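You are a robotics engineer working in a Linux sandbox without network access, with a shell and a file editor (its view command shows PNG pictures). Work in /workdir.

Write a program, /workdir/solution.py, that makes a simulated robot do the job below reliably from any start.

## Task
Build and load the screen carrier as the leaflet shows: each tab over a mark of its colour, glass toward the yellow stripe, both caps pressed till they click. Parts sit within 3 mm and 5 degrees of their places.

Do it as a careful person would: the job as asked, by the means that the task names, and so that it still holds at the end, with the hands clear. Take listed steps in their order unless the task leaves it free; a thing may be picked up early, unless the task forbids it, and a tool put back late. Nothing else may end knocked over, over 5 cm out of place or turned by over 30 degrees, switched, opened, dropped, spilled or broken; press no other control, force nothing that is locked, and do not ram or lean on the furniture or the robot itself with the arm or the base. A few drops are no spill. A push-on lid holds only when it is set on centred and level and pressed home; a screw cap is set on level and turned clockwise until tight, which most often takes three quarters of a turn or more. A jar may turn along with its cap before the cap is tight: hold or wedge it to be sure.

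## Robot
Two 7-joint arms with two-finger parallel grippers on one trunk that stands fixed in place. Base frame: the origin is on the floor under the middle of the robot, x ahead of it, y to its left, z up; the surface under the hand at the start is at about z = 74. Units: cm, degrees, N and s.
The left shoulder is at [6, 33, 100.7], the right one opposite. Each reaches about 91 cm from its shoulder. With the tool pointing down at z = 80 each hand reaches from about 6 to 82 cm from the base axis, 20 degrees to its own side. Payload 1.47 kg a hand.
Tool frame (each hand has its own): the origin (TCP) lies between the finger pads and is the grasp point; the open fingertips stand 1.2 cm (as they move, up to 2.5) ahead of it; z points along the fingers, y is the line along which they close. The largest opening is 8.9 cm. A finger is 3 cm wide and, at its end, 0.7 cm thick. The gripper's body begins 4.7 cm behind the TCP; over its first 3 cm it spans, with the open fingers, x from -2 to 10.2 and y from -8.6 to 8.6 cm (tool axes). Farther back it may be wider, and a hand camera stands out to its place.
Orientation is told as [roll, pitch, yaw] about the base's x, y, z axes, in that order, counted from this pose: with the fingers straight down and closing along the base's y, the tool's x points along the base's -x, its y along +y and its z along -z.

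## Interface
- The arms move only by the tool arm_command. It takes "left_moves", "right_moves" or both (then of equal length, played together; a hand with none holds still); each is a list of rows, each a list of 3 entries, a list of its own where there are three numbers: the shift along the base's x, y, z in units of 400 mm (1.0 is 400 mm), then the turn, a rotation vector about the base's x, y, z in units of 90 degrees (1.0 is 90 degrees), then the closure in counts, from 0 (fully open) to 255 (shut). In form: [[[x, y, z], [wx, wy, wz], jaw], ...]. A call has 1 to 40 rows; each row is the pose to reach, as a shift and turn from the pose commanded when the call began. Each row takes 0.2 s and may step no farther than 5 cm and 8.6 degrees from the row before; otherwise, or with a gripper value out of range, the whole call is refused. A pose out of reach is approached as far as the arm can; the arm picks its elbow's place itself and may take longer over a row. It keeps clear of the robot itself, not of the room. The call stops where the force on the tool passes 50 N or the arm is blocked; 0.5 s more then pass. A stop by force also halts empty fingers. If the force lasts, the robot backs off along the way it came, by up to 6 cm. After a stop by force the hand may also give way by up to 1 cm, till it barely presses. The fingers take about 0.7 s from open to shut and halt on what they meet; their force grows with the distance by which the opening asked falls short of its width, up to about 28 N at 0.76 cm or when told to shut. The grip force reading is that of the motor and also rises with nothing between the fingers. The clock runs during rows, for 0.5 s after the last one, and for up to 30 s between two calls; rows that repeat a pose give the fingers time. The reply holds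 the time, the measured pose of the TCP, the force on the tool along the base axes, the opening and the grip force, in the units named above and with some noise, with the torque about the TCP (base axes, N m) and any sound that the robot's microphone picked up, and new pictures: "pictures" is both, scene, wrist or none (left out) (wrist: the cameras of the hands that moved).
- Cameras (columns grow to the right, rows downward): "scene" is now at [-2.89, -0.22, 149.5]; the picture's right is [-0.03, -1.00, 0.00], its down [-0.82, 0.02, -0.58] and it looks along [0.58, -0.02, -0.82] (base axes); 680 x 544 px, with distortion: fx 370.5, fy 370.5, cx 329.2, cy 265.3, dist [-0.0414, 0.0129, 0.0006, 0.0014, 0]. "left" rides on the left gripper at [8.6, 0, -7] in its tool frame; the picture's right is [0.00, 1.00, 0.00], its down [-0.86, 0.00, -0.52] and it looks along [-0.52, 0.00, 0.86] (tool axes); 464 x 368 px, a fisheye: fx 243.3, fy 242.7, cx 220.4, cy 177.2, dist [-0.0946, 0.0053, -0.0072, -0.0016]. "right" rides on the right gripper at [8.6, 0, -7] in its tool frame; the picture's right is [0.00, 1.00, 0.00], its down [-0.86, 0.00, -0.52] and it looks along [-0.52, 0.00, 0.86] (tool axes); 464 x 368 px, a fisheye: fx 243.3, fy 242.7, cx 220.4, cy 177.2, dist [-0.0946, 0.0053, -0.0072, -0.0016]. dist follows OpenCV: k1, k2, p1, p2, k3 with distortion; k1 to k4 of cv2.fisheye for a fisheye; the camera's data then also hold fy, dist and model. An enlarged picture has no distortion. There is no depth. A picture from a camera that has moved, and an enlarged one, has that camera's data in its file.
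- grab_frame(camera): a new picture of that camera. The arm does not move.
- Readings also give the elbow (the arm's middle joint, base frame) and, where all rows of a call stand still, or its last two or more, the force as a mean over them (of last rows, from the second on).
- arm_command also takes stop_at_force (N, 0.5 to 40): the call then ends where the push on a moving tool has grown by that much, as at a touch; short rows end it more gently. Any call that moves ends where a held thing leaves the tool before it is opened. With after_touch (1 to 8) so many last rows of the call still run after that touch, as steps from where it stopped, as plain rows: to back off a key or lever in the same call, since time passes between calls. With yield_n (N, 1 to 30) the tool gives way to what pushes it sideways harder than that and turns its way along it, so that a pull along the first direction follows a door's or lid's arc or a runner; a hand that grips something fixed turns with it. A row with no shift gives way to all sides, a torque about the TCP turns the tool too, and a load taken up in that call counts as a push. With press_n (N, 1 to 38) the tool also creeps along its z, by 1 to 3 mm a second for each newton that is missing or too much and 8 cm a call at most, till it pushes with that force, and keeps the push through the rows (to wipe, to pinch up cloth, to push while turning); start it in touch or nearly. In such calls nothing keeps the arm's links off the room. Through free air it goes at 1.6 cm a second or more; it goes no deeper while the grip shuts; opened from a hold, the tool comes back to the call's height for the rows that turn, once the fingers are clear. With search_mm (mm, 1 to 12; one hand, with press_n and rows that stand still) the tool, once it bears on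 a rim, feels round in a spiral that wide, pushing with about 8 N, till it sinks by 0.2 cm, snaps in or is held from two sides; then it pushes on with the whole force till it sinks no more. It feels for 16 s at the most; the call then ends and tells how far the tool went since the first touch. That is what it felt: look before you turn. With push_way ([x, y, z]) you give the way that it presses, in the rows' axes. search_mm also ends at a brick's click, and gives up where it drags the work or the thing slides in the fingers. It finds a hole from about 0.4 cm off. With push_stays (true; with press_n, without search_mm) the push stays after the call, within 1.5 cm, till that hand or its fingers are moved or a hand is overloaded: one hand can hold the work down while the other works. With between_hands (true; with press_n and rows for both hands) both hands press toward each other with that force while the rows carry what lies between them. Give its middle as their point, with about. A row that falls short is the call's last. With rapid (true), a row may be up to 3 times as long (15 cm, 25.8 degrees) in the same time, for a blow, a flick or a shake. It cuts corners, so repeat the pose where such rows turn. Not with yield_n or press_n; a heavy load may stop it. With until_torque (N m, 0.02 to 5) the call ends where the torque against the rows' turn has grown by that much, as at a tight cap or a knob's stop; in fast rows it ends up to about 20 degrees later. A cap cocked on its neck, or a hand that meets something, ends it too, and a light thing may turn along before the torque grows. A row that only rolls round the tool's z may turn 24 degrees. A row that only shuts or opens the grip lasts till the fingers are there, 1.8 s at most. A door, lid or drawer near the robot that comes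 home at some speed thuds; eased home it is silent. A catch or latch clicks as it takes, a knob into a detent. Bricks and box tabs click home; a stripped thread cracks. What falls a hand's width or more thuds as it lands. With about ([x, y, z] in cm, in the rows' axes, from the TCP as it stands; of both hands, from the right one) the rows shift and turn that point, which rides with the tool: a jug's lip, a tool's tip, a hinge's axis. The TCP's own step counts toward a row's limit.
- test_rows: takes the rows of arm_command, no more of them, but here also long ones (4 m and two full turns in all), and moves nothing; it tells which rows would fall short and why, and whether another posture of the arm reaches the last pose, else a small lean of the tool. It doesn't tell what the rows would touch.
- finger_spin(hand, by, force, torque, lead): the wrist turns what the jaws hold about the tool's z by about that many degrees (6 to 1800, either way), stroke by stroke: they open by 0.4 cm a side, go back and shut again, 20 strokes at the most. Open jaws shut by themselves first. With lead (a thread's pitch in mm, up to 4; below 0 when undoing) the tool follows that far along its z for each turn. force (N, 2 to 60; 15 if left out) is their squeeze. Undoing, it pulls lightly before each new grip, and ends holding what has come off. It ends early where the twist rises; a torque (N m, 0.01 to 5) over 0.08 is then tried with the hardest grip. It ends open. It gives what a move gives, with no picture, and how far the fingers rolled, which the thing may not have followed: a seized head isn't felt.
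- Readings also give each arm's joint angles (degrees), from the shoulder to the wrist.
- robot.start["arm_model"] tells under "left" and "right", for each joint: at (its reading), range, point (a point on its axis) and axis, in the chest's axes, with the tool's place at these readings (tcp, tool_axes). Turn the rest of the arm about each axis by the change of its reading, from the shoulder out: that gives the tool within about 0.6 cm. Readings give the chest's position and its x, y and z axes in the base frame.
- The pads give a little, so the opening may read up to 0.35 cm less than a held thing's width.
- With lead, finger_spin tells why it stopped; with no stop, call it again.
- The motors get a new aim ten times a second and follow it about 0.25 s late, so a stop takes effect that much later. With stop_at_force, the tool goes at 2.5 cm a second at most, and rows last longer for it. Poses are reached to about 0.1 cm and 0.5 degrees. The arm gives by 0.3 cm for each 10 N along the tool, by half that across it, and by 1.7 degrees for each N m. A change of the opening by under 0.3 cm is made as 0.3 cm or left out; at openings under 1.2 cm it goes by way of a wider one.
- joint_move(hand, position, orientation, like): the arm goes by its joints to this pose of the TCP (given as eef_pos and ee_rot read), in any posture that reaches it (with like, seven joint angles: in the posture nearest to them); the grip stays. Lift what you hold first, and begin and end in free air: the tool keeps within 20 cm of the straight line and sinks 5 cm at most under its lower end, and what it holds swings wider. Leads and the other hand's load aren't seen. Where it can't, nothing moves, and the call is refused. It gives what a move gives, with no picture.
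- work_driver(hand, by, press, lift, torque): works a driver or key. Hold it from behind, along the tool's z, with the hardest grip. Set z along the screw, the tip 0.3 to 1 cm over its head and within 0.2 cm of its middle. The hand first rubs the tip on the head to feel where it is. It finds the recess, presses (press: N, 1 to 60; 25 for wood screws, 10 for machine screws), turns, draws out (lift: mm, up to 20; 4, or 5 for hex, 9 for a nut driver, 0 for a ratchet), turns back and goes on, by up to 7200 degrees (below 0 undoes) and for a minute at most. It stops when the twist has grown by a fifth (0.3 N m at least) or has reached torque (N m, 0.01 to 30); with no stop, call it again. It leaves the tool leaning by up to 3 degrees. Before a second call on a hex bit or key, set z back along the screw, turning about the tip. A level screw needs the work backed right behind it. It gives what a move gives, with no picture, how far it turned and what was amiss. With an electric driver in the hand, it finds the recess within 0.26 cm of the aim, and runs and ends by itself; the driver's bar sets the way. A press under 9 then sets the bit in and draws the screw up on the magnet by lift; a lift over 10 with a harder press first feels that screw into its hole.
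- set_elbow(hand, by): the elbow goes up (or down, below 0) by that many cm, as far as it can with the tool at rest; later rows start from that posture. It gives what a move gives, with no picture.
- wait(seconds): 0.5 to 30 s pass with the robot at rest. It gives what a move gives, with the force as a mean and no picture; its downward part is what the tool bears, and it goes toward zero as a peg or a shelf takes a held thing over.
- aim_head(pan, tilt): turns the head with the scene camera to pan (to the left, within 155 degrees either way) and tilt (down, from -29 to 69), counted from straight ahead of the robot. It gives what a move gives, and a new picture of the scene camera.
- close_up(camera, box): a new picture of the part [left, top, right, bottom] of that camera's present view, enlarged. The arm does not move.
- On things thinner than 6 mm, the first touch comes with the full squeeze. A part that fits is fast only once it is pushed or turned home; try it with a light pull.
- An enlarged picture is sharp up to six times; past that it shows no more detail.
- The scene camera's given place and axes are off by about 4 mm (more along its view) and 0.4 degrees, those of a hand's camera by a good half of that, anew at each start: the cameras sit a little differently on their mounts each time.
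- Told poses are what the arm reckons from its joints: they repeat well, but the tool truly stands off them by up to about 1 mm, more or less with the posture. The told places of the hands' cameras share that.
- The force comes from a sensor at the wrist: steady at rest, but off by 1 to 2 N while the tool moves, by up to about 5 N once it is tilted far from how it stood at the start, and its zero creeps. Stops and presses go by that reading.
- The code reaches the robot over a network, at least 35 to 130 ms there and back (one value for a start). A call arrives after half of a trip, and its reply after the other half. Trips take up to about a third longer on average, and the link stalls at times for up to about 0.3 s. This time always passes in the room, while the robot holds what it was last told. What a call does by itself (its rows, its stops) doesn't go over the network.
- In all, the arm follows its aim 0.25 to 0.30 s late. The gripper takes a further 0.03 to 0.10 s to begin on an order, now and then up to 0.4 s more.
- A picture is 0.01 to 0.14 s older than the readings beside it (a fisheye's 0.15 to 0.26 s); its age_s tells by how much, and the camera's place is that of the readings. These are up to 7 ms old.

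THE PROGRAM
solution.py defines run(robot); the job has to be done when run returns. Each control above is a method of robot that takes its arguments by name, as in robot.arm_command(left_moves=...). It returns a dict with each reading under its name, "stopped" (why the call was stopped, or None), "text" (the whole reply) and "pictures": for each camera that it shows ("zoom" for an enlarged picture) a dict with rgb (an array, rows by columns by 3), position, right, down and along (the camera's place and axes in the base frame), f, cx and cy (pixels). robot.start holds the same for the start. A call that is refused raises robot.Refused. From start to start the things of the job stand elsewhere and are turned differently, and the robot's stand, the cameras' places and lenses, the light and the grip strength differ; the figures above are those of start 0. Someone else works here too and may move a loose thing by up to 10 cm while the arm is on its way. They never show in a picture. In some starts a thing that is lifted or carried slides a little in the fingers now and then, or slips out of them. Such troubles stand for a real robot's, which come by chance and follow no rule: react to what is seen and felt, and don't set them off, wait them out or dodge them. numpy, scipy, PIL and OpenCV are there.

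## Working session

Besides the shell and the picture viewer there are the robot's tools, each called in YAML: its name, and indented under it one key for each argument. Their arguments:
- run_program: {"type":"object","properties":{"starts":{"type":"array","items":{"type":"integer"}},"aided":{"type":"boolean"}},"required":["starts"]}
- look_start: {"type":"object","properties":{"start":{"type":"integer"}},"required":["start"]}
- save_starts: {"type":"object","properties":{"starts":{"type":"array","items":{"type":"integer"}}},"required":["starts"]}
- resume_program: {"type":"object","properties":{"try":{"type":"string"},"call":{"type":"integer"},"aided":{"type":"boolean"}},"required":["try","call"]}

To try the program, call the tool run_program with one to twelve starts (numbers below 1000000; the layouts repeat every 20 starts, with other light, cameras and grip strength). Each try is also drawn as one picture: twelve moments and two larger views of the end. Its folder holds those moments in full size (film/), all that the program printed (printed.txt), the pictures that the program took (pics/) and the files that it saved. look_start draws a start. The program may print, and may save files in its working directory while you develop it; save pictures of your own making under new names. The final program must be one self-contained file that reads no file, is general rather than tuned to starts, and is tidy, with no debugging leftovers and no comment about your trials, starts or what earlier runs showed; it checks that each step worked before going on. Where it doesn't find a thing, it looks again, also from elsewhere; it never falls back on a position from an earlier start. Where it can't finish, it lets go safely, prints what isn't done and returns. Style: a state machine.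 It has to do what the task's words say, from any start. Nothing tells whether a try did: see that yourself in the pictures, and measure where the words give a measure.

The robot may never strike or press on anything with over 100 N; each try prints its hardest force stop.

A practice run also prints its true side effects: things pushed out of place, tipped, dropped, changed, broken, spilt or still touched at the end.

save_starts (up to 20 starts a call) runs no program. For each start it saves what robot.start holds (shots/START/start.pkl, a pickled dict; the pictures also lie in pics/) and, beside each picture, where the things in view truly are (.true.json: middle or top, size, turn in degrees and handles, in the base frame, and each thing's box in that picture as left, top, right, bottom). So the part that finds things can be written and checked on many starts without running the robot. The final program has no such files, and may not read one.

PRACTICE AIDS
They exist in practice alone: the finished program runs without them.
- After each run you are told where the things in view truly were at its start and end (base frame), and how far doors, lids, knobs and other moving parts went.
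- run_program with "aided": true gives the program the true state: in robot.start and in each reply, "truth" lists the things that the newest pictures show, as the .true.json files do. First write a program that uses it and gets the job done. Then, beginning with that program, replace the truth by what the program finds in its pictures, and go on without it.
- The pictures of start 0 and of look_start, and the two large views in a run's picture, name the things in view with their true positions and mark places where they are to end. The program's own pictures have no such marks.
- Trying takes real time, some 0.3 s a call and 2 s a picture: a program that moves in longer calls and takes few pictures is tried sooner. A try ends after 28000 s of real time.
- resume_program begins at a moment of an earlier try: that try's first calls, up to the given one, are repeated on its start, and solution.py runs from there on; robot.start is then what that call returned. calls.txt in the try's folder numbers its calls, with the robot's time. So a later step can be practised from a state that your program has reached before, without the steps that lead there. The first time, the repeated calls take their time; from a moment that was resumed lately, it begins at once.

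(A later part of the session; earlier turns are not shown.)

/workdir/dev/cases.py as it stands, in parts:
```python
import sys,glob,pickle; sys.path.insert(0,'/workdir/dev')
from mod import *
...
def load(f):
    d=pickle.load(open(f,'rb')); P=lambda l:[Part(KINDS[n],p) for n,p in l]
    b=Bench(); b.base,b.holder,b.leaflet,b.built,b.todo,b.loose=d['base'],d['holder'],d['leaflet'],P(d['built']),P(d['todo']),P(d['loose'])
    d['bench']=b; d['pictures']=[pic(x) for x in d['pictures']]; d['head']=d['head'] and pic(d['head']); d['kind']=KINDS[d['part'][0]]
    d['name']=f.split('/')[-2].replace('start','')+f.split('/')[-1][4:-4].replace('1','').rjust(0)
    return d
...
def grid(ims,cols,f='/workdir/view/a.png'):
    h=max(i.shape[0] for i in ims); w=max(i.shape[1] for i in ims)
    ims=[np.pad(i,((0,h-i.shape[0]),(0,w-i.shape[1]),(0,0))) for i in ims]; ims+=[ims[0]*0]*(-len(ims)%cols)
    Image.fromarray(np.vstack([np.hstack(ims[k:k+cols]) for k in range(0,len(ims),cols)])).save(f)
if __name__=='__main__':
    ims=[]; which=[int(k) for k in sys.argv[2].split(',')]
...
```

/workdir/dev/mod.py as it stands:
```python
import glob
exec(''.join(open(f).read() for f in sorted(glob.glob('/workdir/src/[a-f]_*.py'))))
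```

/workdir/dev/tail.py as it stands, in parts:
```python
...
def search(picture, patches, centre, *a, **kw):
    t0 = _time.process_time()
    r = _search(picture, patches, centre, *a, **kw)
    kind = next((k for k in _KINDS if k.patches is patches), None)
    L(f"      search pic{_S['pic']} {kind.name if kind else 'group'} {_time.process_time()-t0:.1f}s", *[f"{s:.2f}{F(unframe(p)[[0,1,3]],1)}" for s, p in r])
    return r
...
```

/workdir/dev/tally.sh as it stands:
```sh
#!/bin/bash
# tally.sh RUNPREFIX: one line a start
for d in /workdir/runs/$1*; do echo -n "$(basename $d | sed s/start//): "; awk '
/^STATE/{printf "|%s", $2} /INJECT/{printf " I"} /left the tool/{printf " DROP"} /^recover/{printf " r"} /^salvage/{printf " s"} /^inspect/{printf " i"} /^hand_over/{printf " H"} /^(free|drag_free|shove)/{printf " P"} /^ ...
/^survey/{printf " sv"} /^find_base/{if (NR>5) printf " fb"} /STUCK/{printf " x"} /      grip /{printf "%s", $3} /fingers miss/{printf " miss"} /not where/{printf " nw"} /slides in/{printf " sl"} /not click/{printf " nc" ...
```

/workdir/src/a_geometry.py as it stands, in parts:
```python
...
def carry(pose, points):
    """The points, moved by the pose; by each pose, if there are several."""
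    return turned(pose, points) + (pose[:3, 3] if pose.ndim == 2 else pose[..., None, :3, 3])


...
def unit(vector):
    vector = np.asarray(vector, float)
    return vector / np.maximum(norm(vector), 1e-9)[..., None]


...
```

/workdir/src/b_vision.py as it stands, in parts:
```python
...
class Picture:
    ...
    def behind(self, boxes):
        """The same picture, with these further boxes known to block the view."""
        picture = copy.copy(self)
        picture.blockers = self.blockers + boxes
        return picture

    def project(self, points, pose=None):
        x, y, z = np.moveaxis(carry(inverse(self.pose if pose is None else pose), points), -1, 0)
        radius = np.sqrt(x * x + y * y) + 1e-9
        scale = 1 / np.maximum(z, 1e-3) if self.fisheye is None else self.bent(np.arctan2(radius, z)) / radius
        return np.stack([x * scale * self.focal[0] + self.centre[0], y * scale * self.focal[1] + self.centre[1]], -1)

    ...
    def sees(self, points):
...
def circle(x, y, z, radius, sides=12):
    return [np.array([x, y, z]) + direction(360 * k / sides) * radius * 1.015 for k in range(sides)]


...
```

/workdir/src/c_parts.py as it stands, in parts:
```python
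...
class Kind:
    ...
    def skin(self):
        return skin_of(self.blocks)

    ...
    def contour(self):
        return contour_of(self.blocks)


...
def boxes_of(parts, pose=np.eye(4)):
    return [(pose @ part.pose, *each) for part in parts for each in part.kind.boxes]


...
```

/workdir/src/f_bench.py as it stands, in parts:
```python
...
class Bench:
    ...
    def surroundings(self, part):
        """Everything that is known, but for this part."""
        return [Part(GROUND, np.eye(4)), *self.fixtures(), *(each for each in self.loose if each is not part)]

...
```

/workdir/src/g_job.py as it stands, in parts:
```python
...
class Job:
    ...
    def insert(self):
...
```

run_program:
  starts: [60,61,62,63,64,65,66,67]
  aided: true

```text
start 60: the program ran to its end; ended at 968 s after 384 calls; force stops 0; side effects: none; picture: runs/031_start60/film.png
truly, at the start (base frame, cm): carrier base middle [49.6, -5.1, 74.8], turned -83.0 degrees; ribbed side panel middle [45.8, 22.3, 77.8], turned -87.0 degrees; notched cross rail middle [46.2, 15.0, 77.3], turned 3.0 degrees; ribbed side panel middle [46.0, 18.5, 77.8], turned -87.0 degrees; notched cross rail middle [46.4, 11.2, 77.3], turned 3.0 degrees; keeper bar middle [54.6, 35.8, 74.5], turned 98.0 degrees; green-tabbed screen middle [52.2, -28.6, 78.9], turned -91.0 degrees; green-tabbed screen middle [43.5, -28.5, 78.9], turned -91.0 degrees; green-tabbed screen middle [58.0, -28.6, 78.9], turned 89.0 degrees; purple-tabbed screen middle [40.6, -28.5, 79.0], turned -91.0 degrees; purple-tabbed screen middle [49.3, -28.6, 79.0], turned 89.0 degrees; red-tabbed screen middle [46.4, -28.5, 79.1], turned -91.0 degrees; red-tabbed screen middle [55.1, -28.6, 79.1], turned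 -91.0 degrees; locking cap middle [59.6, -42.6, 74.8], turned -136.0 degrees; locking cap middle [66.4, -28.7, 74.8], turned 134.0 degrees; slotted panel holder middle [46.1, 16.9, 74.7], turned -87.0 degrees
truly, at the end (base frame, cm): carrier base middle [49.5, -5.1, 74.8], turned -83.0 degrees; ribbed side panel middle [50.5, -13.4, 77.9], turned 97.0 degrees; notched cross rail middle [58.8, -3.9, 82.6], turned 97.0 degrees; ribbed side panel middle [48.5, 3.2, 77.9], turned -83.0 degrees; notched cross rail middle [40.2, -6.2, 82.6], turned -83.0 degrees; keeper bar middle [54.6, 35.8, 74.5], turned 98.0 degrees; green-tabbed screen middle [52.2, -28.6, 78.9], turned -91.0 degrees; green-tabbed screen middle [43.5, -28.5, 78.9], turned -91.0 degrees; green-tabbed screen middle [52.6, -15.9, 77.9], turned 3.0 degrees; purple-tabbed screen middle [49.4, -5.2, 80.0], turned -83.0 degrees; purple-tabbed screen middle [51.8, -4.9, 80.0], turned -83.0 degrees; red-tabbed screen middle [54.3, -4.6, 80.1], turned -83.0 degrees; red-tabbed screen middle [56.6, -4.3, 80.1], turned -83.0 degrees; locking cap middle [59.6, -42.6, 74.8], turned -136.0 degrees; locking cap middle [66.4, -28.7, 74.8], turned 134.0 degrees; slotted screen holder middle [49.3, -28.6, 75.1], turned -91.0 degrees
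inject 4 4 15
again: 4 the red screen cannot be taken up again
inject 5 6 15
again: 5 the red screen cannot be taken up again
again: 5 the red screen does not go in
again: 5 the red screen does not go in
again: 5 the red screen does not go in
again: 7 the purple screen does not go in
inject 8 14 28
again: 8 the green screen cannot be taken up again
again: 8 the green screen cannot be taken up again
again: 8 the green screen cannot be taken up again
again: 8 the green screen cannot be taken up again
again: 8 the green screen cannot be taken up again
again: 8 the green screen cannot be taken up again
again: 8 the green screen cannot be taken up again
Stopped because the green screen cannot be taken up again. Not done: green screen, green screen, green screen, keeper bar, cap, cap

start 61: the program ran to its end; ended at 1003 s after 410 calls; force stops 0; side effects: none; picture: runs/031_start61/film.png
truly, at the start (base frame, cm): carrier base middle [58.9, -8.3, 74.8], turned -88.0 degrees; ribbed side panel middle [56.6, 21.9, 77.8], turned -86.0 degrees; notched cross rail middle [57.1, 14.7, 77.3], turned 4.0 degrees; ribbed side panel middle [56.8, 18.2, 77.8], turned -86.0 degrees; notched cross rail middle [57.3, 10.9, 77.3], turned 4.0 degrees; keeper bar middle [53.1, 35.7, 74.5], turned -102.0 degrees; green-tabbed screen middle [55.9, -30.9, 78.9], turned -87.0 degrees; green-tabbed screen middle [47.2, -31.4, 78.9], turned -87.0 degrees; green-tabbed screen middle [61.6, -30.5, 78.9], turned 93.0 degrees; purple-tabbed screen middle [44.3, -31.6, 79.0], turned -87.0 degrees; purple-tabbed screen middle [53.0, -31.1, 79.0], turned 93.0 degrees; red-tabbed screen middle [50.1, -31.2, 79.1], turned -87.0 degrees; red-tabbed screen middle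 [58.8, -30.7, 79.1], turned -87.0 degrees; locking cap middle [41.1, -48.4, 74.8], turned 167.0 degrees; locking cap middle [56.8, -44.7, 74.8], turned -163.0 degrees; slotted screen holder middle [53.0, -31.1, 75.1], turned -87.0 degrees
truly, at the end (base frame, cm): carrier base middle [58.9, -8.3, 74.8], turned -88.0 degrees; ribbed side panel middle [58.5, 0.1, 77.9], turned -88.0 degrees; notched cross rail middle [49.5, -8.6, 82.6], turned -88.0 degrees; ribbed side panel middle [59.2, -16.5, 77.9], turned 92.0 degrees; notched cross rail middle [68.2, -7.8, 82.6], turned 92.0 degrees; keeper bar middle [53.1, 35.7, 74.5], turned -102.0 degrees; green-tabbed screen middle [54.0, -8.4, 79.9], turned -88.0 degrees; green-tabbed screen middle [56.5, -8.3, 79.9], turned -88.0 degrees; green-tabbed screen middle [57.0, -23.3, 76.3], turned 27.0 degrees; purple-tabbed screen middle [61.3, -8.1, 80.0], turned -88.0 degrees; purple-tabbed screen middle [58.8, -8.2, 80.0], turned -88.0 degrees; red-tabbed screen middle [63.7, -8.0, 80.1], turned -87.0 degrees; red-tabbed screen middle [66.0, -7.9, 80.1], turned -88.0 degrees; locking cap middle [41.1, -48.4, 74.8], turned 167.0 degrees; locking cap middle [56.8, -44.7, 74.8], turned -163.0 degrees; slotted screen holder middle [53.0, -31.1, 75.1], turned -87.0 degrees
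inject 4 11 15
again: 4 the red screen cannot be taken up again
again: 4 the hands cannot pass the red screen on
again: 5 the red screen does not go in
inject 8 11 15
again: 8 the green screen cannot be taken up again
again: 8 the hands cannot pass the green screen on
inject 10 8 29
again: 10 the green screen cannot be taken up again
again: 10 the green screen cannot be taken up again
again: 10 the green screen cannot be taken up again
again: 10 the green screen cannot be taken up again
again: 10 the green screen cannot be taken up again
again: 10 the green screen cannot be taken up again
again: 10 the green screen cannot be taken up again
Stopped because the green screen cannot be taken up again. Not done: green screen, keeper bar, cap, cap

start 62: the program ran to its end; ended at 916 s after 334 calls; force stops 0; side effects: none; picture: runs/031_start62/film.png
truly, at the start (base frame, cm): carrier base middle [58.1, 4.1, 74.8], turned 91.0 degrees; ribbed side panel middle [64.3, 36.2, 77.8], turned -92.0 degrees; notched cross rail middle [64.1, 29.0, 77.3], turned -2.0 degrees; ribbed side panel middle [64.2, 32.4, 77.8], turned -92.0 degrees; notched cross rail middle [64.0, 25.2, 77.3], turned -2.0 degrees; keeper bar middle [74.9, 54.3, 74.5], turned -49.0 degrees; green-tabbed screen middle [62.7, -18.0, 78.9], turned -91.0 degrees; green-tabbed screen middle [54.0, -17.8, 78.9], turned -91.0 degrees; green-tabbed screen middle [68.5, -18.2, 78.9], turned 89.0 degrees; purple-tabbed screen middle [51.1, -17.8, 79.0], turned -91.0 degrees; purple-tabbed screen middle [59.8, -18.0, 79.0], turned 89.0 degrees; red-tabbed screen middle [56.9, -17.9, 79.1], turned -91.0 degrees; red-tabbed screen middle [65.6, -18.1, 79.1], turned -91.0 degrees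; locking cap middle [48.0, -32.6, 74.8], turned -67.0 degrees; locking cap middle [77.2, -17.8, 74.8], turned 41.0 degrees; slotted panel holder middle [64.2, 30.9, 74.7], turned -92.0 degrees
truly, at the end (base frame, cm): carrier base middle [58.2, 4.0, 74.8], turned 91.0 degrees; ribbed side panel middle [58.3, -4.3, 77.9], turned 91.0 degrees; notched cross rail middle [48.8, 3.9, 82.6], turned -90.0 degrees; ribbed side panel middle [58.1, 12.4, 77.9], turned -89.0 degrees; notched cross rail middle [67.6, 4.1, 82.6], turned -89.0 degrees; keeper bar middle [74.9, 54.3, 74.5], turned -49.0 degrees; green-tabbed screen middle [63.1, -18.1, 78.9], turned -92.0 degrees; green-tabbed screen middle [53.8, -18.0, 78.9], turned -92.0 degrees; green-tabbed screen middle [68.6, -18.2, 78.9], turned 88.0 degrees; purple-tabbed screen middle [55.8, 4.1, 80.0], turned 90.0 degrees; purple-tabbed screen middle [57.1, -13.7, 79.2], turned 88.0 degrees; red-tabbed screen middle [53.4, 3.9, 80.1], turned 90.0 degrees; red-tabbed screen middle [51.0, 3.9, 80.1], turned 91.0 degrees; locking cap middle [48.0, -32.6, 74.8], turned -67.0 degrees; locking cap middle [77.2, -17.8, 74.8], turned 41.0 degrees
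again: 1 the side panel cannot be taken up again
inject 4 12 29
again: 4 the red screen cannot be taken up again
again: 4 the red screen does not go in
again: 4 the red screen does not go in
inject 7 4 14
again: 7 the purple screen cannot be taken up again
again: 7 the purple screen cannot be taken up again
again: 7 the purple screen cannot be taken up again
again: 7 the purple screen cannot be taken up again
again: 7 the purple screen cannot be taken up again
again: 7 the purple screen cannot be taken up again
again: 7 the purple screen cannot be taken up again
Stopped because the purple screen cannot be taken up again. Not done: purple screen, green screen, green screen, green screen, keeper bar, cap, cap

start 63: the program ran to its end; ended at 498 s after 254 calls; force stops 0; side effects: none; picture: runs/031_start63/film.png
truly, at the start (base frame, cm): carrier base middle [58.3, -10.0, 74.8], turned -90.0 degrees; ribbed side panel middle [57.7, 16.5, 77.8], turned -95.0 degrees; notched cross rail middle [57.1, 9.2, 77.3], turned -5.0 degrees; ribbed side panel middle [57.4, 12.7, 77.8], turned -95.0 degrees; notched cross rail middle [56.8, 5.4, 77.3], turned -5.0 degrees; keeper bar middle [69.8, 27.5, 74.5], turned 110.0 degrees; green-tabbed screen middle [63.3, -31.3, 78.9], turned -89.0 degrees; green-tabbed screen middle [54.6, -31.4, 78.9], turned -89.0 degrees; green-tabbed screen middle [69.1, -31.2, 78.9], turned 91.0 degrees; purple-tabbed screen middle [51.7, -31.4, 79.0], turned -89.0 degrees; purple-tabbed screen middle [60.4, -31.3, 79.0], turned 91.0 degrees; red-tabbed screen middle [57.5, -31.4, 79.1], turned -89.0 degrees; red-tabbed screen middle [66.2, -31.2, 79.1], turned -89.0 degrees; locking cap middle [73.0, -44.5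, 74.8], turned -30.0 degrees; locking cap middle [44.6, -40.3, 74.8], turned 100.0 degrees; slotted panel holder middle [57.2, 11.1, 74.7], turned -95.0 degrees
truly, at the end (base frame, cm): carrier base middle [58.3, -10.0, 74.8], turned -90.0 degrees; ribbed side panel middle [58.3, -1.7, 77.9], turned -90.0 degrees; notched cross rail middle [67.7, -10.0, 82.6], turned -90.0 degrees; ribbed side panel middle [58.3, -18.3, 77.9], turned 90.0 degrees; notched cross rail middle [48.9, -10.1, 82.6], turned 90.0 degrees; keeper bar middle [69.8, 27.5, 74.5], turned 110.0 degrees; green-tabbed screen middle [47.9, -40.5, 75.8], turned 135.0 degrees; green-tabbed screen middle [54.6, -31.4, 78.9], turned -89.0 degrees; green-tabbed screen middle [69.1, -31.2, 78.9], turned 91.0 degrees; purple-tabbed screen middle [52.0, -31.4, 79.0], turned -89.0 degrees; purple-tabbed screen middle [60.4, -31.3, 79.0], turned 91.0 degrees; red-tabbed screen middle [57.5, -31.4, 79.1], turned -89.0 degrees; red-tabbed screen middle [46.6, -51.3, 74.1], turned 136.0 degrees; locking cap middle [73.0, -44.5, 74.8], turned -30.0 degrees; locking cap middle [38.6, -38.8, 75.1], turned 129.0 degrees; slotted screen holder middle [60.4, -31.3, 75.1], turned -89.0 degrees
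inject 4 5 14
again: 4 the red screen cannot be taken up again
again: 4 the red screen does not go in
again: 4 the red screen does not go in
again: 4 the red screen does not go in
again: 4 the red screen does not go in
again: 4 the red screen does not go in
again: 4 the red screen does not go in
again: 4 the red screen does not go in
again: 4 the red screen does not go in
again: 4 the red screen does not go in
again: 4 the red screen does not go in
again: 4 the red screen does not go in
again: 4 the red screen does not go in
again: 4 the red screen does not go in
again: 4 the red screen does not go in
Stopped because the red screen does not go in. Not done: red screen, red screen, purple screen, purple screen, green screen, green screen, green screen, keeper bar, cap, cap

start 64: the program ran to its end; ended at 698 s after 269 calls; force stops 0; side effects: none; picture: runs/031_start64/film.png
truly, at the start (base frame, cm): carrier base middle [56.5, -5.2, 74.8], turned -75.0 degrees; ribbed side panel middle [62.9, 25.6, 77.8], turned -93.0 degrees; notched cross rail middle [62.6, 18.3, 77.3], turned -3.0 degrees; ribbed side panel middle [62.7, 21.8, 77.8], turned -93.0 degrees; notched cross rail middle [62.4, 14.5, 77.3], turned -3.0 degrees; keeper bar middle [60.9, 41.3, 74.5], turned -97.0 degrees; green-tabbed screen middle [64.0, -32.8, 78.9], turned -85.0 degrees; green-tabbed screen middle [55.4, -33.6, 78.9], turned -85.0 degrees; green-tabbed screen middle [69.8, -32.3, 78.9], turned 95.0 degrees; purple-tabbed screen middle [52.5, -33.8, 79.0], turned -85.0 degrees; purple-tabbed screen middle [61.2, -33.1, 79.0], turned 95.0 degrees; red-tabbed screen middle [58.3, -33.3, 79.1], turned -85.0 degrees; red-tabbed screen middle [66.9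, -32.5, 79.1], turned -85.0 degrees; locking cap middle [40.6, -45.7, 74.8], turned 116.0 degrees; locking cap middle [39.8, -26.5, 74.8], turned 18.0 degrees; slotted panel holder middle [62.7, 20.2, 74.7], turned -93.0 degrees
truly, at the end (base frame, cm): carrier base middle [56.5, -4.9, 74.8], turned -74.0 degrees; ribbed side panel middle [54.2, 3.1, 77.9], turned -74.0 degrees; notched cross rail middle [47.4, -7.5, 82.6], turned -75.0 degrees; ribbed side panel middle [58.7, -13.0, 77.9], turned 106.0 degrees; notched cross rail middle [65.5, -2.5, 82.6], turned 106.0 degrees; keeper bar middle [60.9, 41.3, 74.5], turned -97.0 degrees; green-tabbed screen middle [64.1, -32.9, 78.9], turned -85.0 degrees; green-tabbed screen middle [55.4, -33.6, 78.9], turned -85.0 degrees; green-tabbed screen middle [69.9, -32.3, 78.9], turned 95.0 degrees; purple-tabbed screen middle [61.3, -20.0, 75.4], turned -167.0 degrees; purple-tabbed screen middle [61.2, -33.3, 79.0], turned 95.0 degrees; red-tabbed screen middle [61.0, -3.6, 80.1], turned -74.0 degrees; red-tabbed screen middle [63.3, -3.0, 80.1], turned -74.0 degrees; locking cap middle [40.6, -45.7, 74.8], turned 116.0 degrees; locking cap middle [39.8, -26.5, 74.8], turned 18.0 degrees; slotted screen holder middle [61.2, -33.1, 75.1], turned -85.0 degrees
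again: 5 the red screen does not go in
again: 5 the red screen does not go in
inject 6 9 16
again: 6 the purple screen cannot be taken up again
again: 6 the purple screen cannot be taken up again
again: 6 the purple screen cannot be taken up again
again: 6 the purple screen cannot be taken up again
again: 6 the purple screen cannot be taken up again
again: 6 the purple screen cannot be taken up again
again: 6 the purple screen cannot be taken up again
Stopped because the purple screen cannot be taken up again. Not done: purple screen, purple screen, green screen, green screen, green screen, keeper bar, cap, cap

start 65: the program ran to its end; ended at 705 s after 313 calls; force stops 0; side effects: none; picture: runs/031_start65/film.png
truly, at the start (base frame, cm): carrier base middle [58.6, -1.3, 74.8], turned -103.0 degrees; ribbed side panel middle [57.5, 27.3, 77.8], turned -85.0 degrees; notched cross rail middle [58.2, 20.1, 77.3], turned 5.0 degrees; ribbed side panel middle [57.9, 23.5, 77.8], turned -85.0 degrees; notched cross rail middle [58.5, 16.3, 77.3], turned 5.0 degrees; keeper bar middle [54.9, 36.2, 74.5], turned 97.0 degrees; green-tabbed screen middle [64.8, -28.8, 78.9], turned -97.0 degrees; green-tabbed screen middle [56.1, -27.7, 78.9], turned -97.0 degrees; green-tabbed screen middle [70.5, -29.5, 78.9], turned 83.0 degrees; purple-tabbed screen middle [53.2, -27.3, 79.0], turned -97.0 degrees; purple-tabbed screen middle [61.9, -28.4, 79.0], turned 83.0 degrees; red-tabbed screen middle [59.0, -28.1, 79.1], turned -97.0 degrees; red-tabbed screen middle [67.6, -29.1, 79.1], turned -97.0 degrees; locking cap middle [47.1, -22.4, 74.8], turned 23.0 degrees; locking cap middle [46.5, -30.9, 74.8], turned -77.0 degrees; slotted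 panel holder middle [58.0, 21.9, 74.7], turned -85.0 degrees
truly, at the end (base frame, cm): carrier base middle [58.6, -1.3, 74.8], turned -103.0 degrees; ribbed side panel middle [60.5, 7.0, 77.9], turned -103.0 degrees; notched cross rail middle [49.5, 1.0, 82.6], turned 77.0 degrees; ribbed side panel middle [56.8, -9.3, 77.9], turned 77.0 degrees; notched cross rail middle [67.9, -3.1, 82.6], turned 77.0 degrees; keeper bar middle [54.9, 36.2, 74.5], turned 97.0 degrees; green-tabbed screen middle [54.0, -0.1, 79.9], turned -103.0 degrees; green-tabbed screen middle [56.3, -0.6, 79.9], turned -103.0 degrees; green-tabbed screen middle [51.6, 0.5, 79.9], turned -103.0 degrees; purple-tabbed screen middle [61.1, -1.7, 80.0], turned -103.0 degrees; purple-tabbed screen middle [58.7, -1.1, 80.0], turned -103.0 degrees; red-tabbed screen middle [63.3, -2.2, 80.1], turned -103.0 degrees; red-tabbed screen middle [65.7, -2.7, 80.1], turned -103.0 degrees; locking cap middle [47.2, -22.4, 74.8], turned 24.0 degrees; locking cap middle [46.7, -30.8, 74.8], turned -74.0 degrees; slotted panel holder middle [58.0, 21.9, 74.7], turned -85.0 degrees
inject 5 8 15
again: 5 the red screen cannot be taken up again
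inject 6 3 15
again: 6 the purple screen cannot be taken up again
again: 6 the hands cannot pass the purple screen on
inject 9 9 17
again: 9 the green screen cannot be taken up again

start 66: the program ran to its end; ended at 701 s after 260 calls; force stops 0; side effects: none; picture: runs/031_start66/film.png
truly, at the start (base frame, cm): carrier base middle [55.2, -6.8, 74.8], turned 102.0 degrees; ribbed side panel middle [49.7, 21.2, 77.8], turned -88.0 degrees; notched cross rail middle [50.0, 14.0, 77.3], turned 2.0 degrees; ribbed side panel middle [49.9, 17.4, 77.8], turned -88.0 degrees; notched cross rail middle [50.2, 10.2, 77.3], turned 2.0 degrees; keeper bar middle [55.3, 35.5, 74.5], turned 68.0 degrees; green-tabbed screen middle [62.6, -33.4, 78.9], turned -88.0 degrees; green-tabbed screen middle [54.0, -33.7, 78.9], turned -88.0 degrees; green-tabbed screen middle [68.4, -33.3, 78.9], turned 92.0 degrees; purple-tabbed screen middle [51.1, -33.8, 79.0], turned -88.0 degrees; purple-tabbed screen middle [59.7, -33.5, 79.0], turned 92.0 degrees; red-tabbed screen middle [56.9, -33.6, 79.1], turned -88.0 degrees; red-tabbed screen middle [65.5, -33.3, 79.1], turned -88.0 degrees; locking cap middle [53.8, -57.8, 74.8], turned -48.0 degrees; locking cap middle [45.2, -27.6, 74.8], turned 120.0 degrees; slotted screen holder middle [59.7, -33.5, 75.1], turned -88.0 degrees
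truly, at the end (base frame, cm): carrier base middle [55.2, -6.9, 74.8], turned 102.0 degrees; ribbed side panel middle [53.4, 1.3, 77.9], turned -78.0 degrees; notched cross rail middle [64.3, -4.8, 82.6], turned 102.0 degrees; ribbed side panel middle [56.9, -14.9, 77.9], turned 102.0 degrees; notched cross rail middle [45.9, -8.8, 82.6], turned -78.0 degrees; keeper bar middle [55.3, 35.5, 74.5], turned 68.0 degrees; green-tabbed screen middle [62.6, -33.4, 78.9], turned -88.0 degrees; green-tabbed screen middle [54.0, -33.7, 78.9], turned -88.0 degrees; green-tabbed screen middle [68.4, -33.3, 78.9], turned 92.0 degrees; purple-tabbed screen middle [56.1, -20.5, 76.0], turned 2.0 degrees; purple-tabbed screen middle [59.8, -33.5, 79.0], turned 92.0 degrees; red-tabbed screen middle [50.4, -7.9, 80.1], turned 102.0 degrees; red-tabbed screen middle [48.1, -8.4, 80.1], turned 102.0 degrees; locking cap middle [53.8, -57.8, 74.8], turned -48.0 degrees; locking cap middle [45.2, -27.6, 74.8], turned 120.0 degrees; slotted screen holder middle [59.8, -33.5, 75.1], turned -88.0 degrees
inject 6 18 30
again: 6 the purple screen cannot be taken up again
again: 6 the purple screen cannot be taken up again
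again: 6 the purple screen cannot be taken up again
again: 6 the purple screen cannot be taken up again
again: 6 the purple screen cannot be taken up again
again: 6 the purple screen cannot be taken up again
again: 6 the purple screen cannot be taken up again
Stopped because the purple screen cannot be taken up again. Not done: purple screen, purple screen, green screen, green screen, green screen, keeper bar, cap, cap

start 67: the program ran to its end; ended at 1289 s after 495 calls; force stops 0; side effects: none; picture: runs/031_start67/film.png
truly, at the start (base frame, cm): carrier base middle [60.4, 9.3, 74.8], turned -2.0 degrees; ribbed side panel middle [62.9, 37.5, 77.8], turned -81.0 degrees; notched cross rail middle [64.1, 30.4, 77.3], turned 9.0 degrees; ribbed side panel middle [63.6, 33.8, 77.8], turned -81.0 degrees; notched cross rail middle [64.8, 26.6, 77.3], turned 9.0 degrees; keeper bar middle [73.9, 52.0, 74.5], turned 61.0 degrees; green-tabbed screen middle [72.6, -14.6, 78.9], turned -91.0 degrees; green-tabbed screen middle [63.9, -14.4, 78.9], turned -91.0 degrees; green-tabbed screen middle [78.4, -14.7, 78.9], turned 89.0 degrees; purple-tabbed screen middle [61.0, -14.4, 79.0], turned -91.0 degrees; purple-tabbed screen middle [69.7, -14.6, 79.0], turned 89.0 degrees; red-tabbed screen middle [66.8, -14.5, 79.1], turned -91.0 degrees; red-tabbed screen middle [75.5, -14.7, 79.1], turned -91.0 degrees; locking cap middle [80.3, -28.7, 74.8], turned -55.0 degrees; slotted panel holder middle [63.8, 32.2, 74.7], turned -81.0 degrees; slotted screen holder middle [69.7, -14.6, 75.1], turned -91.0 degrees
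truly, at the end (base frame, cm): carrier base middle [60.5, 9.2, 74.8], turned -2.0 degrees; ribbed side panel middle [52.1, 9.5, 77.9], turned -2.0 degrees; notched cross rail middle [60.2, -0.2, 82.6], turned -2.0 degrees; ribbed side panel middle [68.8, 9.0, 77.9], turned 178.0 degrees; notched cross rail middle [60.8, 18.6, 82.6], turned -2.0 degrees; keeper bar middle [73.9, 52.0, 74.5], turned 61.0 degrees; green-tabbed screen middle [60.3, 4.5, 79.9], turned -2.0 degrees; green-tabbed screen middle [60.4, 6.8, 79.9], turned -2.0 degrees; green-tabbed screen middle [60.4, 2.1, 79.9], turned -2.0 degrees; purple-tabbed screen middle [60.5, 11.6, 80.0], turned -2.0 degrees; purple-tabbed screen middle [60.5, 9.2, 80.0], turned -2.0 degrees; red-tabbed screen middle [60.7, 16.4, 80.1], turned -2.0 degrees; red-tabbed screen middle [60.6, 14.0, 80.1], turned -2.0 degrees; locking cap middle [87.1, -20.9, 74.8], turned -81.0 degrees; locking cap middle [80.3, -28.7, 74.8], turned -55.0 degrees; slotted screen holder middle [64.9, -14.4, 75.1], turned -92.0 degrees
inject 5 14 18
again: 5 the red screen cannot be taken up again
again: 5 the red screen cannot be taken up again
again: 5 the red screen cannot be taken up again
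again: 5 the red screen cannot be taken up again
again: 5 the red screen cannot be taken up again
again: 5 the hands cannot pass the red screen on
again: 5 the hands cannot pass the red screen on
inject 6 7 18
again: 6 the purple screen cannot be taken up again
again: 6 the hands cannot pass the purple screen on
again: 6 the purple screen does not go in
again: 6 the purple screen does not go in
again: 6 the purple screen does not go in
again: 6 the purple screen does not go in
again: 6 the purple screen does not go in
again: 7 the purple screen does not go in
inject 9 15 18
again: 9 the green screen cannot be taken up again
again: 9 the green screen cannot be taken up again
again: 9 the hands cannot pass the green screen on
```

```bash
cd /workdir && export OMP_NUM_THREADS=1 OPENBLAS_NUM_THREADS=1 && dev/tally.sh 031 | sed 's/GIVE UP.*/GIVE/' && cat > dev/firsts.py <<'E'
# firsts.py RUNS: for each drop, the best picture of its first locate, with the found pose drawn in
import sys,glob,pickle,re; sys.path.insert(0,'/workdir/dev')
from cases import *
def draw(d,k=None,size=300):
    pose=d['found']; pics=d['pictures']
    c=carry(pose,[(0,0,-d['kind'].size[2]/2)])
    if k is None:
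        b=d['bench']; b.rack=d.get('rack'); obs=boxes_of(b.surroundings(None))
        k=int(np.argmax([p.behind(obs).sees(carry(pose,d['kind'].skin[::7,:3])).sum()*(0.3+abs(unit(p.pose[:3,3]-c[0])@pose[:3,1])) for p in pics]))
    p=pics[k]; im=p.rgb.astype(np.uint8).copy(); im=cv2.resize(im,None,fx=2,fy=2,interpolation=cv2.INTER_CUBIC)
    for x,y in p.project(carry(pose,d['kind'].contour[::3,:3])): cv2.circle(im,(int(2*x+.5),int(2*y+.5)),0,(0,255,255),-1)
    x,y=np.clip((2*p.project(c)[0]).astype(int),200,np.array(im.shape[1::-1])-200)
    return cv2.resize(im[y-200:y+200,x-200:x+200],(size,size),interpolation=cv2.INTER_AREA)
if __name__=='__main__':
    ims=[]
    for r in sorted(x for p in sys.argv[1].split(',') for x in glob.glob(f'/workdir/runs/{p}*')):
        new=False
        for l in open(r+'/log.txt'):
            if 'INJECT' in l or 'left the tool' in l: new=True
            m=re.search(r'locate (case\d+) sup',l)
            if m and new:
                new=False; d=load(f'{r}/{m[1]}.pkl'); im=draw(d)
                cv2.putText(im,r.split('start')[1]+m[1][3:]+' s%d'%len(d['built']),(4,16),0,.55,(255,0,255),2); ims.append(im)
    grid(ims,int(sys.argv[2]) if len(sys.argv)>2 else 5)
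E
python dev/firsts.py 031
```

```text
031_60: |4 I r sc0.0 i|5 I r sc0.0 i x x x i|7 x|8 I r sc21.6 r sc21.9 r sc21.7 r sc27.3 r sc28.1 r sc29.3 r GIVE
031_61: |4 I r sc9.2 i H i|5 x|8 I r sc8.1 i H i|10 I r sc7.6 r sc7.7 r sc7.7 r sc7.9 r sc8.4 r sc7.6 r GIVE
031_62: |1 DROP r sc0.0 i|4 I r sc0.0 i x x|7 I r sc6.3 r sc6.8 r sc9.1 r sc8.3 r sc9.9 r sc11.2 r GIVE
031_63: |4 I r sc3.6 i x x x i x x x x i x x x x i x x GIVE
031_64: |5 x x|6 I r sc7.6 r sc75.0 r sc75.8 r sc82.4 r sc93.5 r sc95.0 r GIVE
031_65: |5 I r sc0.0 i|6 I r sc9.7 i H i|9 I r sc2.8 i|11
031_66: |6 I r sc40.0 r sc50.9 r sc60.2 r sc59.3 r sc62.0 r sc68.2 r GIVE
031_67: |5 I r sc8.2 r sc8.2 r sc9.5 r sc8.3 r sc8.4 i H i H i|6 I r sc6.9 i H i x x x i x x|7 x|9 I r sc10.2 DROP r sc7.6 i H i|11
```

View /workdir/view/a.png

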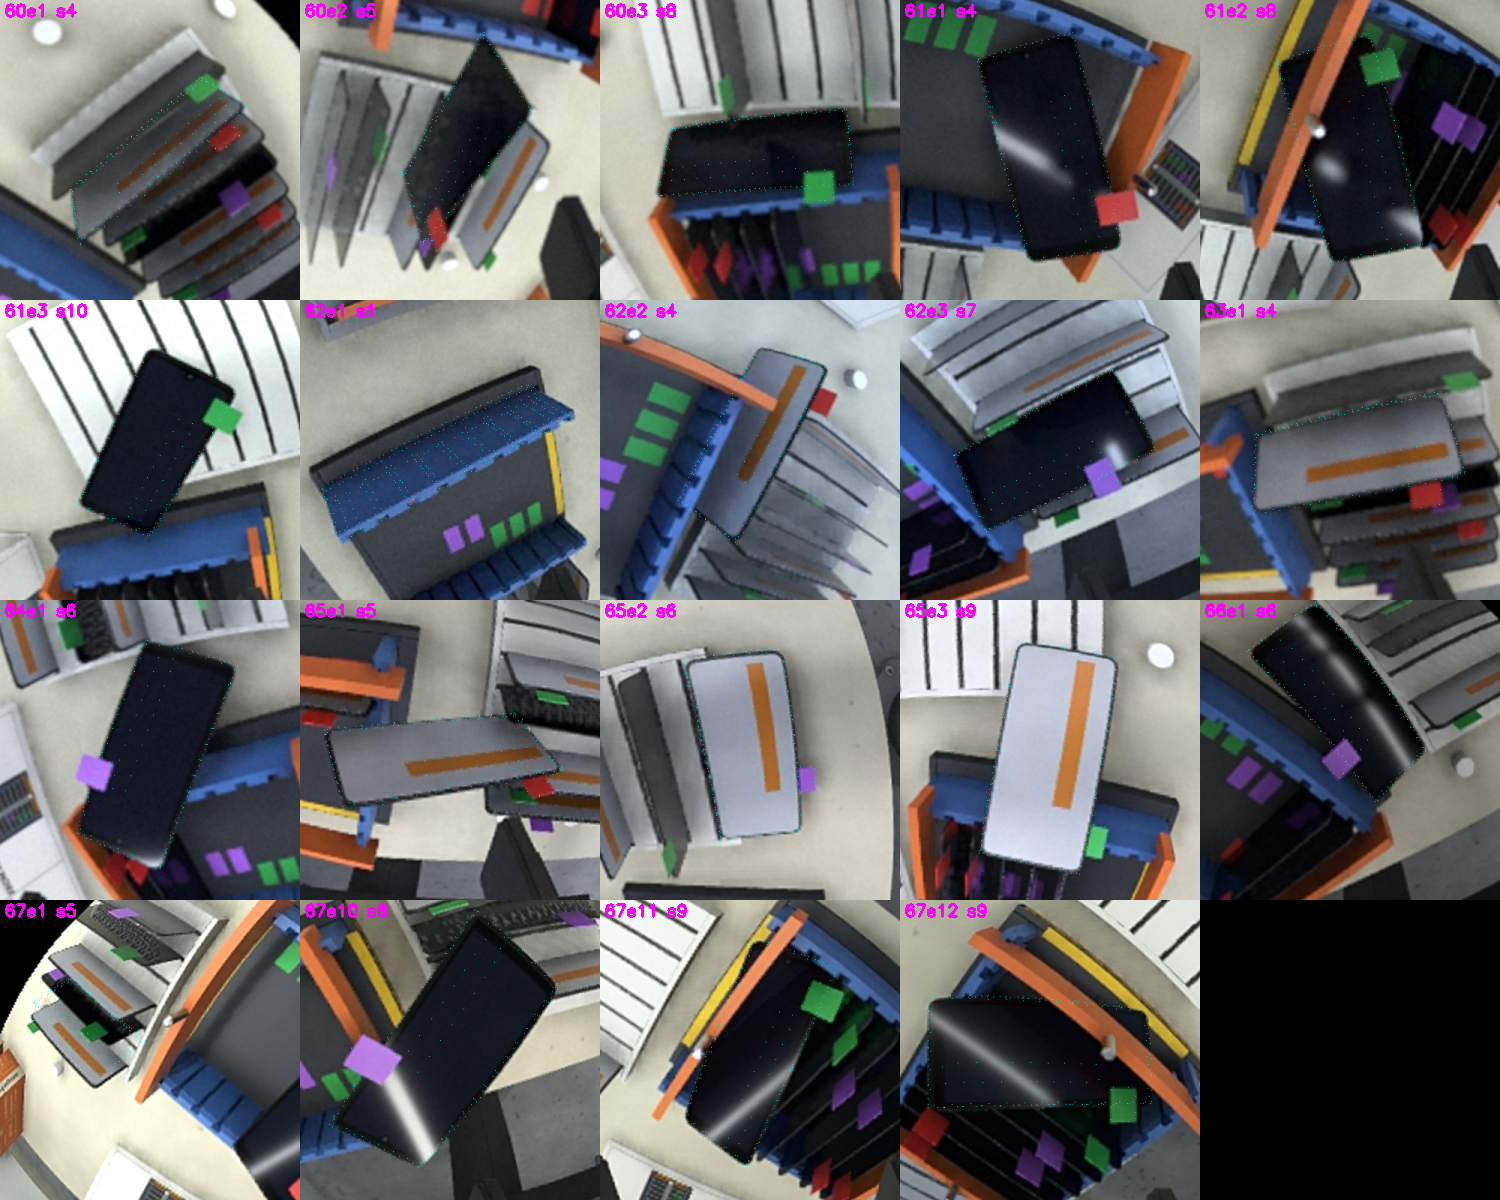

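```bash
cd /workdir && cat > dev/salv.sh <<'E'
#!/bin/bash
# salv.sh RUN STEP [lines]: the salvage attempts of that step
awk -v s="step $2\$" '/^[a-z_]+ /{on=($0~s); st=$1} on&&(/locate|      grip|in hand|      pass|      hand[0-9]|      shove/||(st~/salvage|shove/&&/^    #/&&!/ J\[/))' /workdir/runs/$1/log.txt | sed 's/ M \[[^]]*\]//; s/{.stop_at_force.: \([0-9.]*\)}/saf\1/; s/(\(left\|right\) hand)//; s/force changed.*/STOP/; s/-0\.00/0/g; s/0\.00/0/g; s/ t[0-9]* / /; s/  */ /g' | cut -c1-160 | head -${3:-24}
E
chmod +x dev/salv.sh; for x in "031_start61 10" "031_start62 7" "031_start64 6"; do echo "== $x"; dev/salv.sh $x 19; done
```

```text
== 031_start61 10
 locate case3 sup 0.81 of 519 at [54.1 -23.2 76.2 -132.9 0.1 91.3] truth [-0.10 0.08 0.01] tilt 90 own 91
 grip right c7.6 span 7.4 ov 0.0 tip [5.0 -0.9 -3.7] dir [0.0 -1.0 -0.0] at [53.39 -29.41 77.83] [0.0 0.0 -1.0]
 #314 r n1 [53.40 -29.36 82.87] [-0.2 0.1 -132.7] F [0.2 0.6 0.1] o 8.84 
 #316 r n2 [53.95 -29.55 78.78] [-0.5 0.6 -133.1] F [4.0 -2.3 16.4] o 5.96 
 #317 r n2 [53.97 -29.57 78.79] [-0.3 0.4 -133.1] F [-0.2 0.7 0.1] o 8.76 
 locate case4 sup 0.82 of 511 at [54.0 -22.7 76.2 -135.9 0.1 90.1] truth [-0.05 0.06 0] tilt 90 own 90
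 grip right c7.7 span 7.4 ov 0.0 tip [5.0 -0.9 -3.7] dir [0.0 -1.0 -0.0] at [53.01 -28.90 77.83] [0.0 0.0 -1.0]
 #331 r n1 [52.99 -28.94 82.74] [0.1 0.0 44.3] F [-0.3 0.8 0.3] o 8.76 
 #333 r n2 [53.41 -29.20 78.79] [0.7 -0.2 43.9] F [1.1 -4.5 15.9] o 5.76 
 #334 r n2 [53.39 -29.21 78.79] [0.9 -0.2 44.1] F [0.1 0.6 0.4] o 8.76 
 locate case5 sup 0.83 of 508 at [53.8 -22.3 76.2 -139.4 -0.1 89.6] truth [-0.02 0.07 0.06] tilt 90 own 90
 grip right c7.7 span 7.4 ov 0.0 tip [6.7 -0.9 -3.7] dir [0.0 -1.0 -0.0] at [51.16 -29.51 77.84] [-0.0 -0.0 -1.0]
 #348 r n2 [51.52 -29.45 78.86] [0.3 0.2 -139.2] F [-2.7 1.5 18.5] o 3.6 
 #349 r n2 [51.61 -29.51 78.96] [0.1 0.0 -139.5] F [-0.4 0.6 0.1] o 8.8 
 locate case6 sup 0.86 of 522 at [54.8 -22.5 76.3 -142.6 0.0 89.3] truth [-0.03 0.04 0.06] tilt 90 own 89
 grip right c7.9 span 7.4 ov 0.0 tip [3.3 -0.9 -3.7] dir [0.0 -1.0 -0.0] at [54.35 -27.52 77.85] [0.0 0.0 -1.0]
 #361 r n1 [54.30 -27.55 82.84] [0.0 0.2 -142.5] F [-0.4 0.3 0.5] o 8.8 
 #363 r n2 [54.66 -27.39 78.92] [0.2 0.5 -142.4] F [-2.7 0.4 19.1] o 3.48 
 #364 r n2 [54.65 -27.35 78.93] [0.2 0.5 -142.4] F [-0.4 0.3 -0.2] o 8.8 
== 031_start62 7
 locate case3 sup 0.79 of 458 at [54.4 -13.2 81.3 -90.2 1.3 46.2] truth [0.10 0.12 -0.08] tilt 47 own 46
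 grip left c6.3 span 0.3 ov 0.2 tip [0.0 -0.3 -1.2] dir [0.0 -0.4 -0.9] at [54.23 -13.27 82.59] [0.4 0.0 -0.9]
 #234 l n2 [54.17 -13.29 82.70] [-21.5 -1.6 89.5] F [-1.1 0.5 2.9] o 1.8 
 #235 l n2 [54.27 -13.31 82.60] [-21.5 -1.6 89.5] F [0.3 -0.1 -0.1] o 2.16 
 locate case4 sup 0.80 of 467 at [54.4 -13.2 81.2 -90.4 1.0 46.6] truth [0.08 0.14 -0.02] tilt 47 own 47
 grip left c6.8 span 0.3 ov 0.2 tip [-1.7 -0.3 -1.2] dir [0.0 -0.4 -0.9] at [54.25 -11.58 82.55] [0.4 0.0 -0.9]
 #250 l n2 [54.05 -11.63 82.66] [-21.8 -1.2 89.4] F [-4.1 0.7 2.8] o 1.76 
 #251 l n2 [54.01 -11.62 82.70] [-21.7 -1.1 89.3] F [0.5 -0.3 0.2] o 2.2 
 locate case5 sup 0.83 of 486 at [54.6 -13.4 81.2 -91.2 1.2 46.2] truth [0.07 0.14 0.01] tilt 47 own 46
 grip left c9.1 span 0.3 ov 0.5 tip [0.0 -0.3 -1.2] dir [0.0 -0.4 -0.9] at [54.37 -13.44 82.51] [0.4 0.0 -0.9]
 #269 l n2 [54.29 -13.53 82.67] [21.0 0.8 -91.3] F [-1.5 -0.8 3.0] o 1.84 
 #270 l n2 [54.35 -13.42 82.53] [21.0 1.3 -91.3] F [0.0 0.1 0.1] o 2.24 
 locate case6 sup 0.80 of 476 at [54.5 -13.4 81.2 -90.6 1.1 46.4] truth [0.06 0.18 -0.06] tilt 47 own 46
 grip left c8.3 span 0.3 ov 0.2 tip [-3.3 -0.3 -1.2] dir [0.0 -0.4 -0.9] at [54.33 -10.03 82.58] [0.4 0.0 -0.9]
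 #285 l n2 [54.05 -10.18 82.80] [-21.3 -1.4 89.4] F [-5.3 1.2 4.7] o 1.6 
 #286 l n2 [54.08 -10.18 82.81] [-21.2 -1.4 89.2] F [0.1 0.1 0.6] o 2.16 
 locate case7 sup 0.81 of 489 at [54.6 -13.6 81.2 -91.1 1.2 46.4] truth [0.02 0.18 -0.06] tilt 47 own 46
 grip left c9.9 span 0.3 ov 0.5 tip [-1.7 -0.3 -1.2] dir [0.0 -0.4 -0.9] at [54.43 -11.92 82.55] [0.4 0.0 -0.9]
 #303 l n2 [54.26 -11.99 82.72] [21.4 1.1 -91.1] F [-3.6 0.9 4.5] o 1.76 
== 031_start64 6
 locate case1 sup 0.72 of 530 at [64.1 -18.6 79.8 63.5 -26.2 97.0] truth [-0.02 -0.03 -0.28] tilt 96 own 96
 grip right c7.6 span 7.4 ov 0.0 tip [5.0 -0.9 -3.7] dir [0.0 -1.0 -0.0] at [62.55 -13.79 83.83] [0.1 0.4 -0.9]
 #165 r n2 [62.54 -13.71 84.68] [6.3 -26.2 63.5] F [-10.0 -2.7 18.3] o 3.8 
 #166 r n2 [62.70 -14.12 84.88] [5.8 -25.8 63.1] F [0.5 0.7 -0.5] o 8.76 
 locate case2 sup 0.81 of 517 at [62.2 -23.0 76.1 13.4 1.4 75.4] truth [-0.18 0.07 -0.16] tilt 77 own 75
 grip right c75.0 span 0.3 ov 7.9 tip [-7.4 -0.1 -3.7] dir [0.9 -0.4 -0.3] at [52.22 -22.30 76.52] [0.8 0.4 -0.5]
 #181 r n9 [48.31 -24.41 78.90] [60.5 -5.4 -58.2] F [0.5 0.7 -0.4] o 2.23 
 #182 r n1 [48.44 -24.42 79.04] [60.7 -5.0 -58.2] F [0.6 0.8 -0.4] o 2.23 
 #184 r n2 [51.07 -23.02 77.44] [60.7 -5.0 -58.3] F [0.5 1.1 0.4] o 2.21 
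 locate case3 sup 0.85 of 518 at [62.2 -23.0 76.1 13.2 1.5 75.4] truth [-0.18 0.09 -0.15] tilt 77 own 75
 grip right c75.8 span 0.3 ov 7.9 tip [-7.4 -0.1 -3.7] dir [0.9 -0.4 -0.3] at [52.21 -22.28 76.53] [0.8 0.4 -0.5]
 #201 r n2 [51.11 -22.89 77.31] [-60.3 5.2 121.4] F [0.4 0.4 0.6] o 2.12 
 locate case4 sup 0.84 of 519 at [62.2 -23.0 76.1 13.1 1.5 75.5] truth [-0.17 0.10 -0.22] tilt 77 own 76
 grip right c82.4 span 0.3 ov 9.1 tip [-7.8 0.1 -6.2] dir [0.7 -0.3 -0.6] at [51.80 -20.59 76.10] [0.5 0.7 -0.5]
 #218 r n2 [50.62 -22.08 77.27] [60.0 5.0 -41.4] F [0.2 1.1 3.9] o 2.16 
 locate case5 sup 0.83 of 518 at [62.2 -23.0 76.1 13.2 1.5 75.6] truth [-0.17 0.11 -0.22] tilt 77 own 76
 grip left c93.5 span 7.4 ov 11.4 tip [-5.0 -0.9 -3.7] dir [0.0 -1.0 -0.0] at [56.40 -20.24 76.83] [0.0 -0.2 -1.0]
 #232 l n3 [56.35 -18.93 82.52] [13.9 -1.0 -166.5] F [-6.9 9.1 22.9] o 8.83 
 #233 l n3 [56.50 -18.95 81.64] [14.4 -1.6 -166.6] F [-3.8 7.7 20.9] o 8.51 
```

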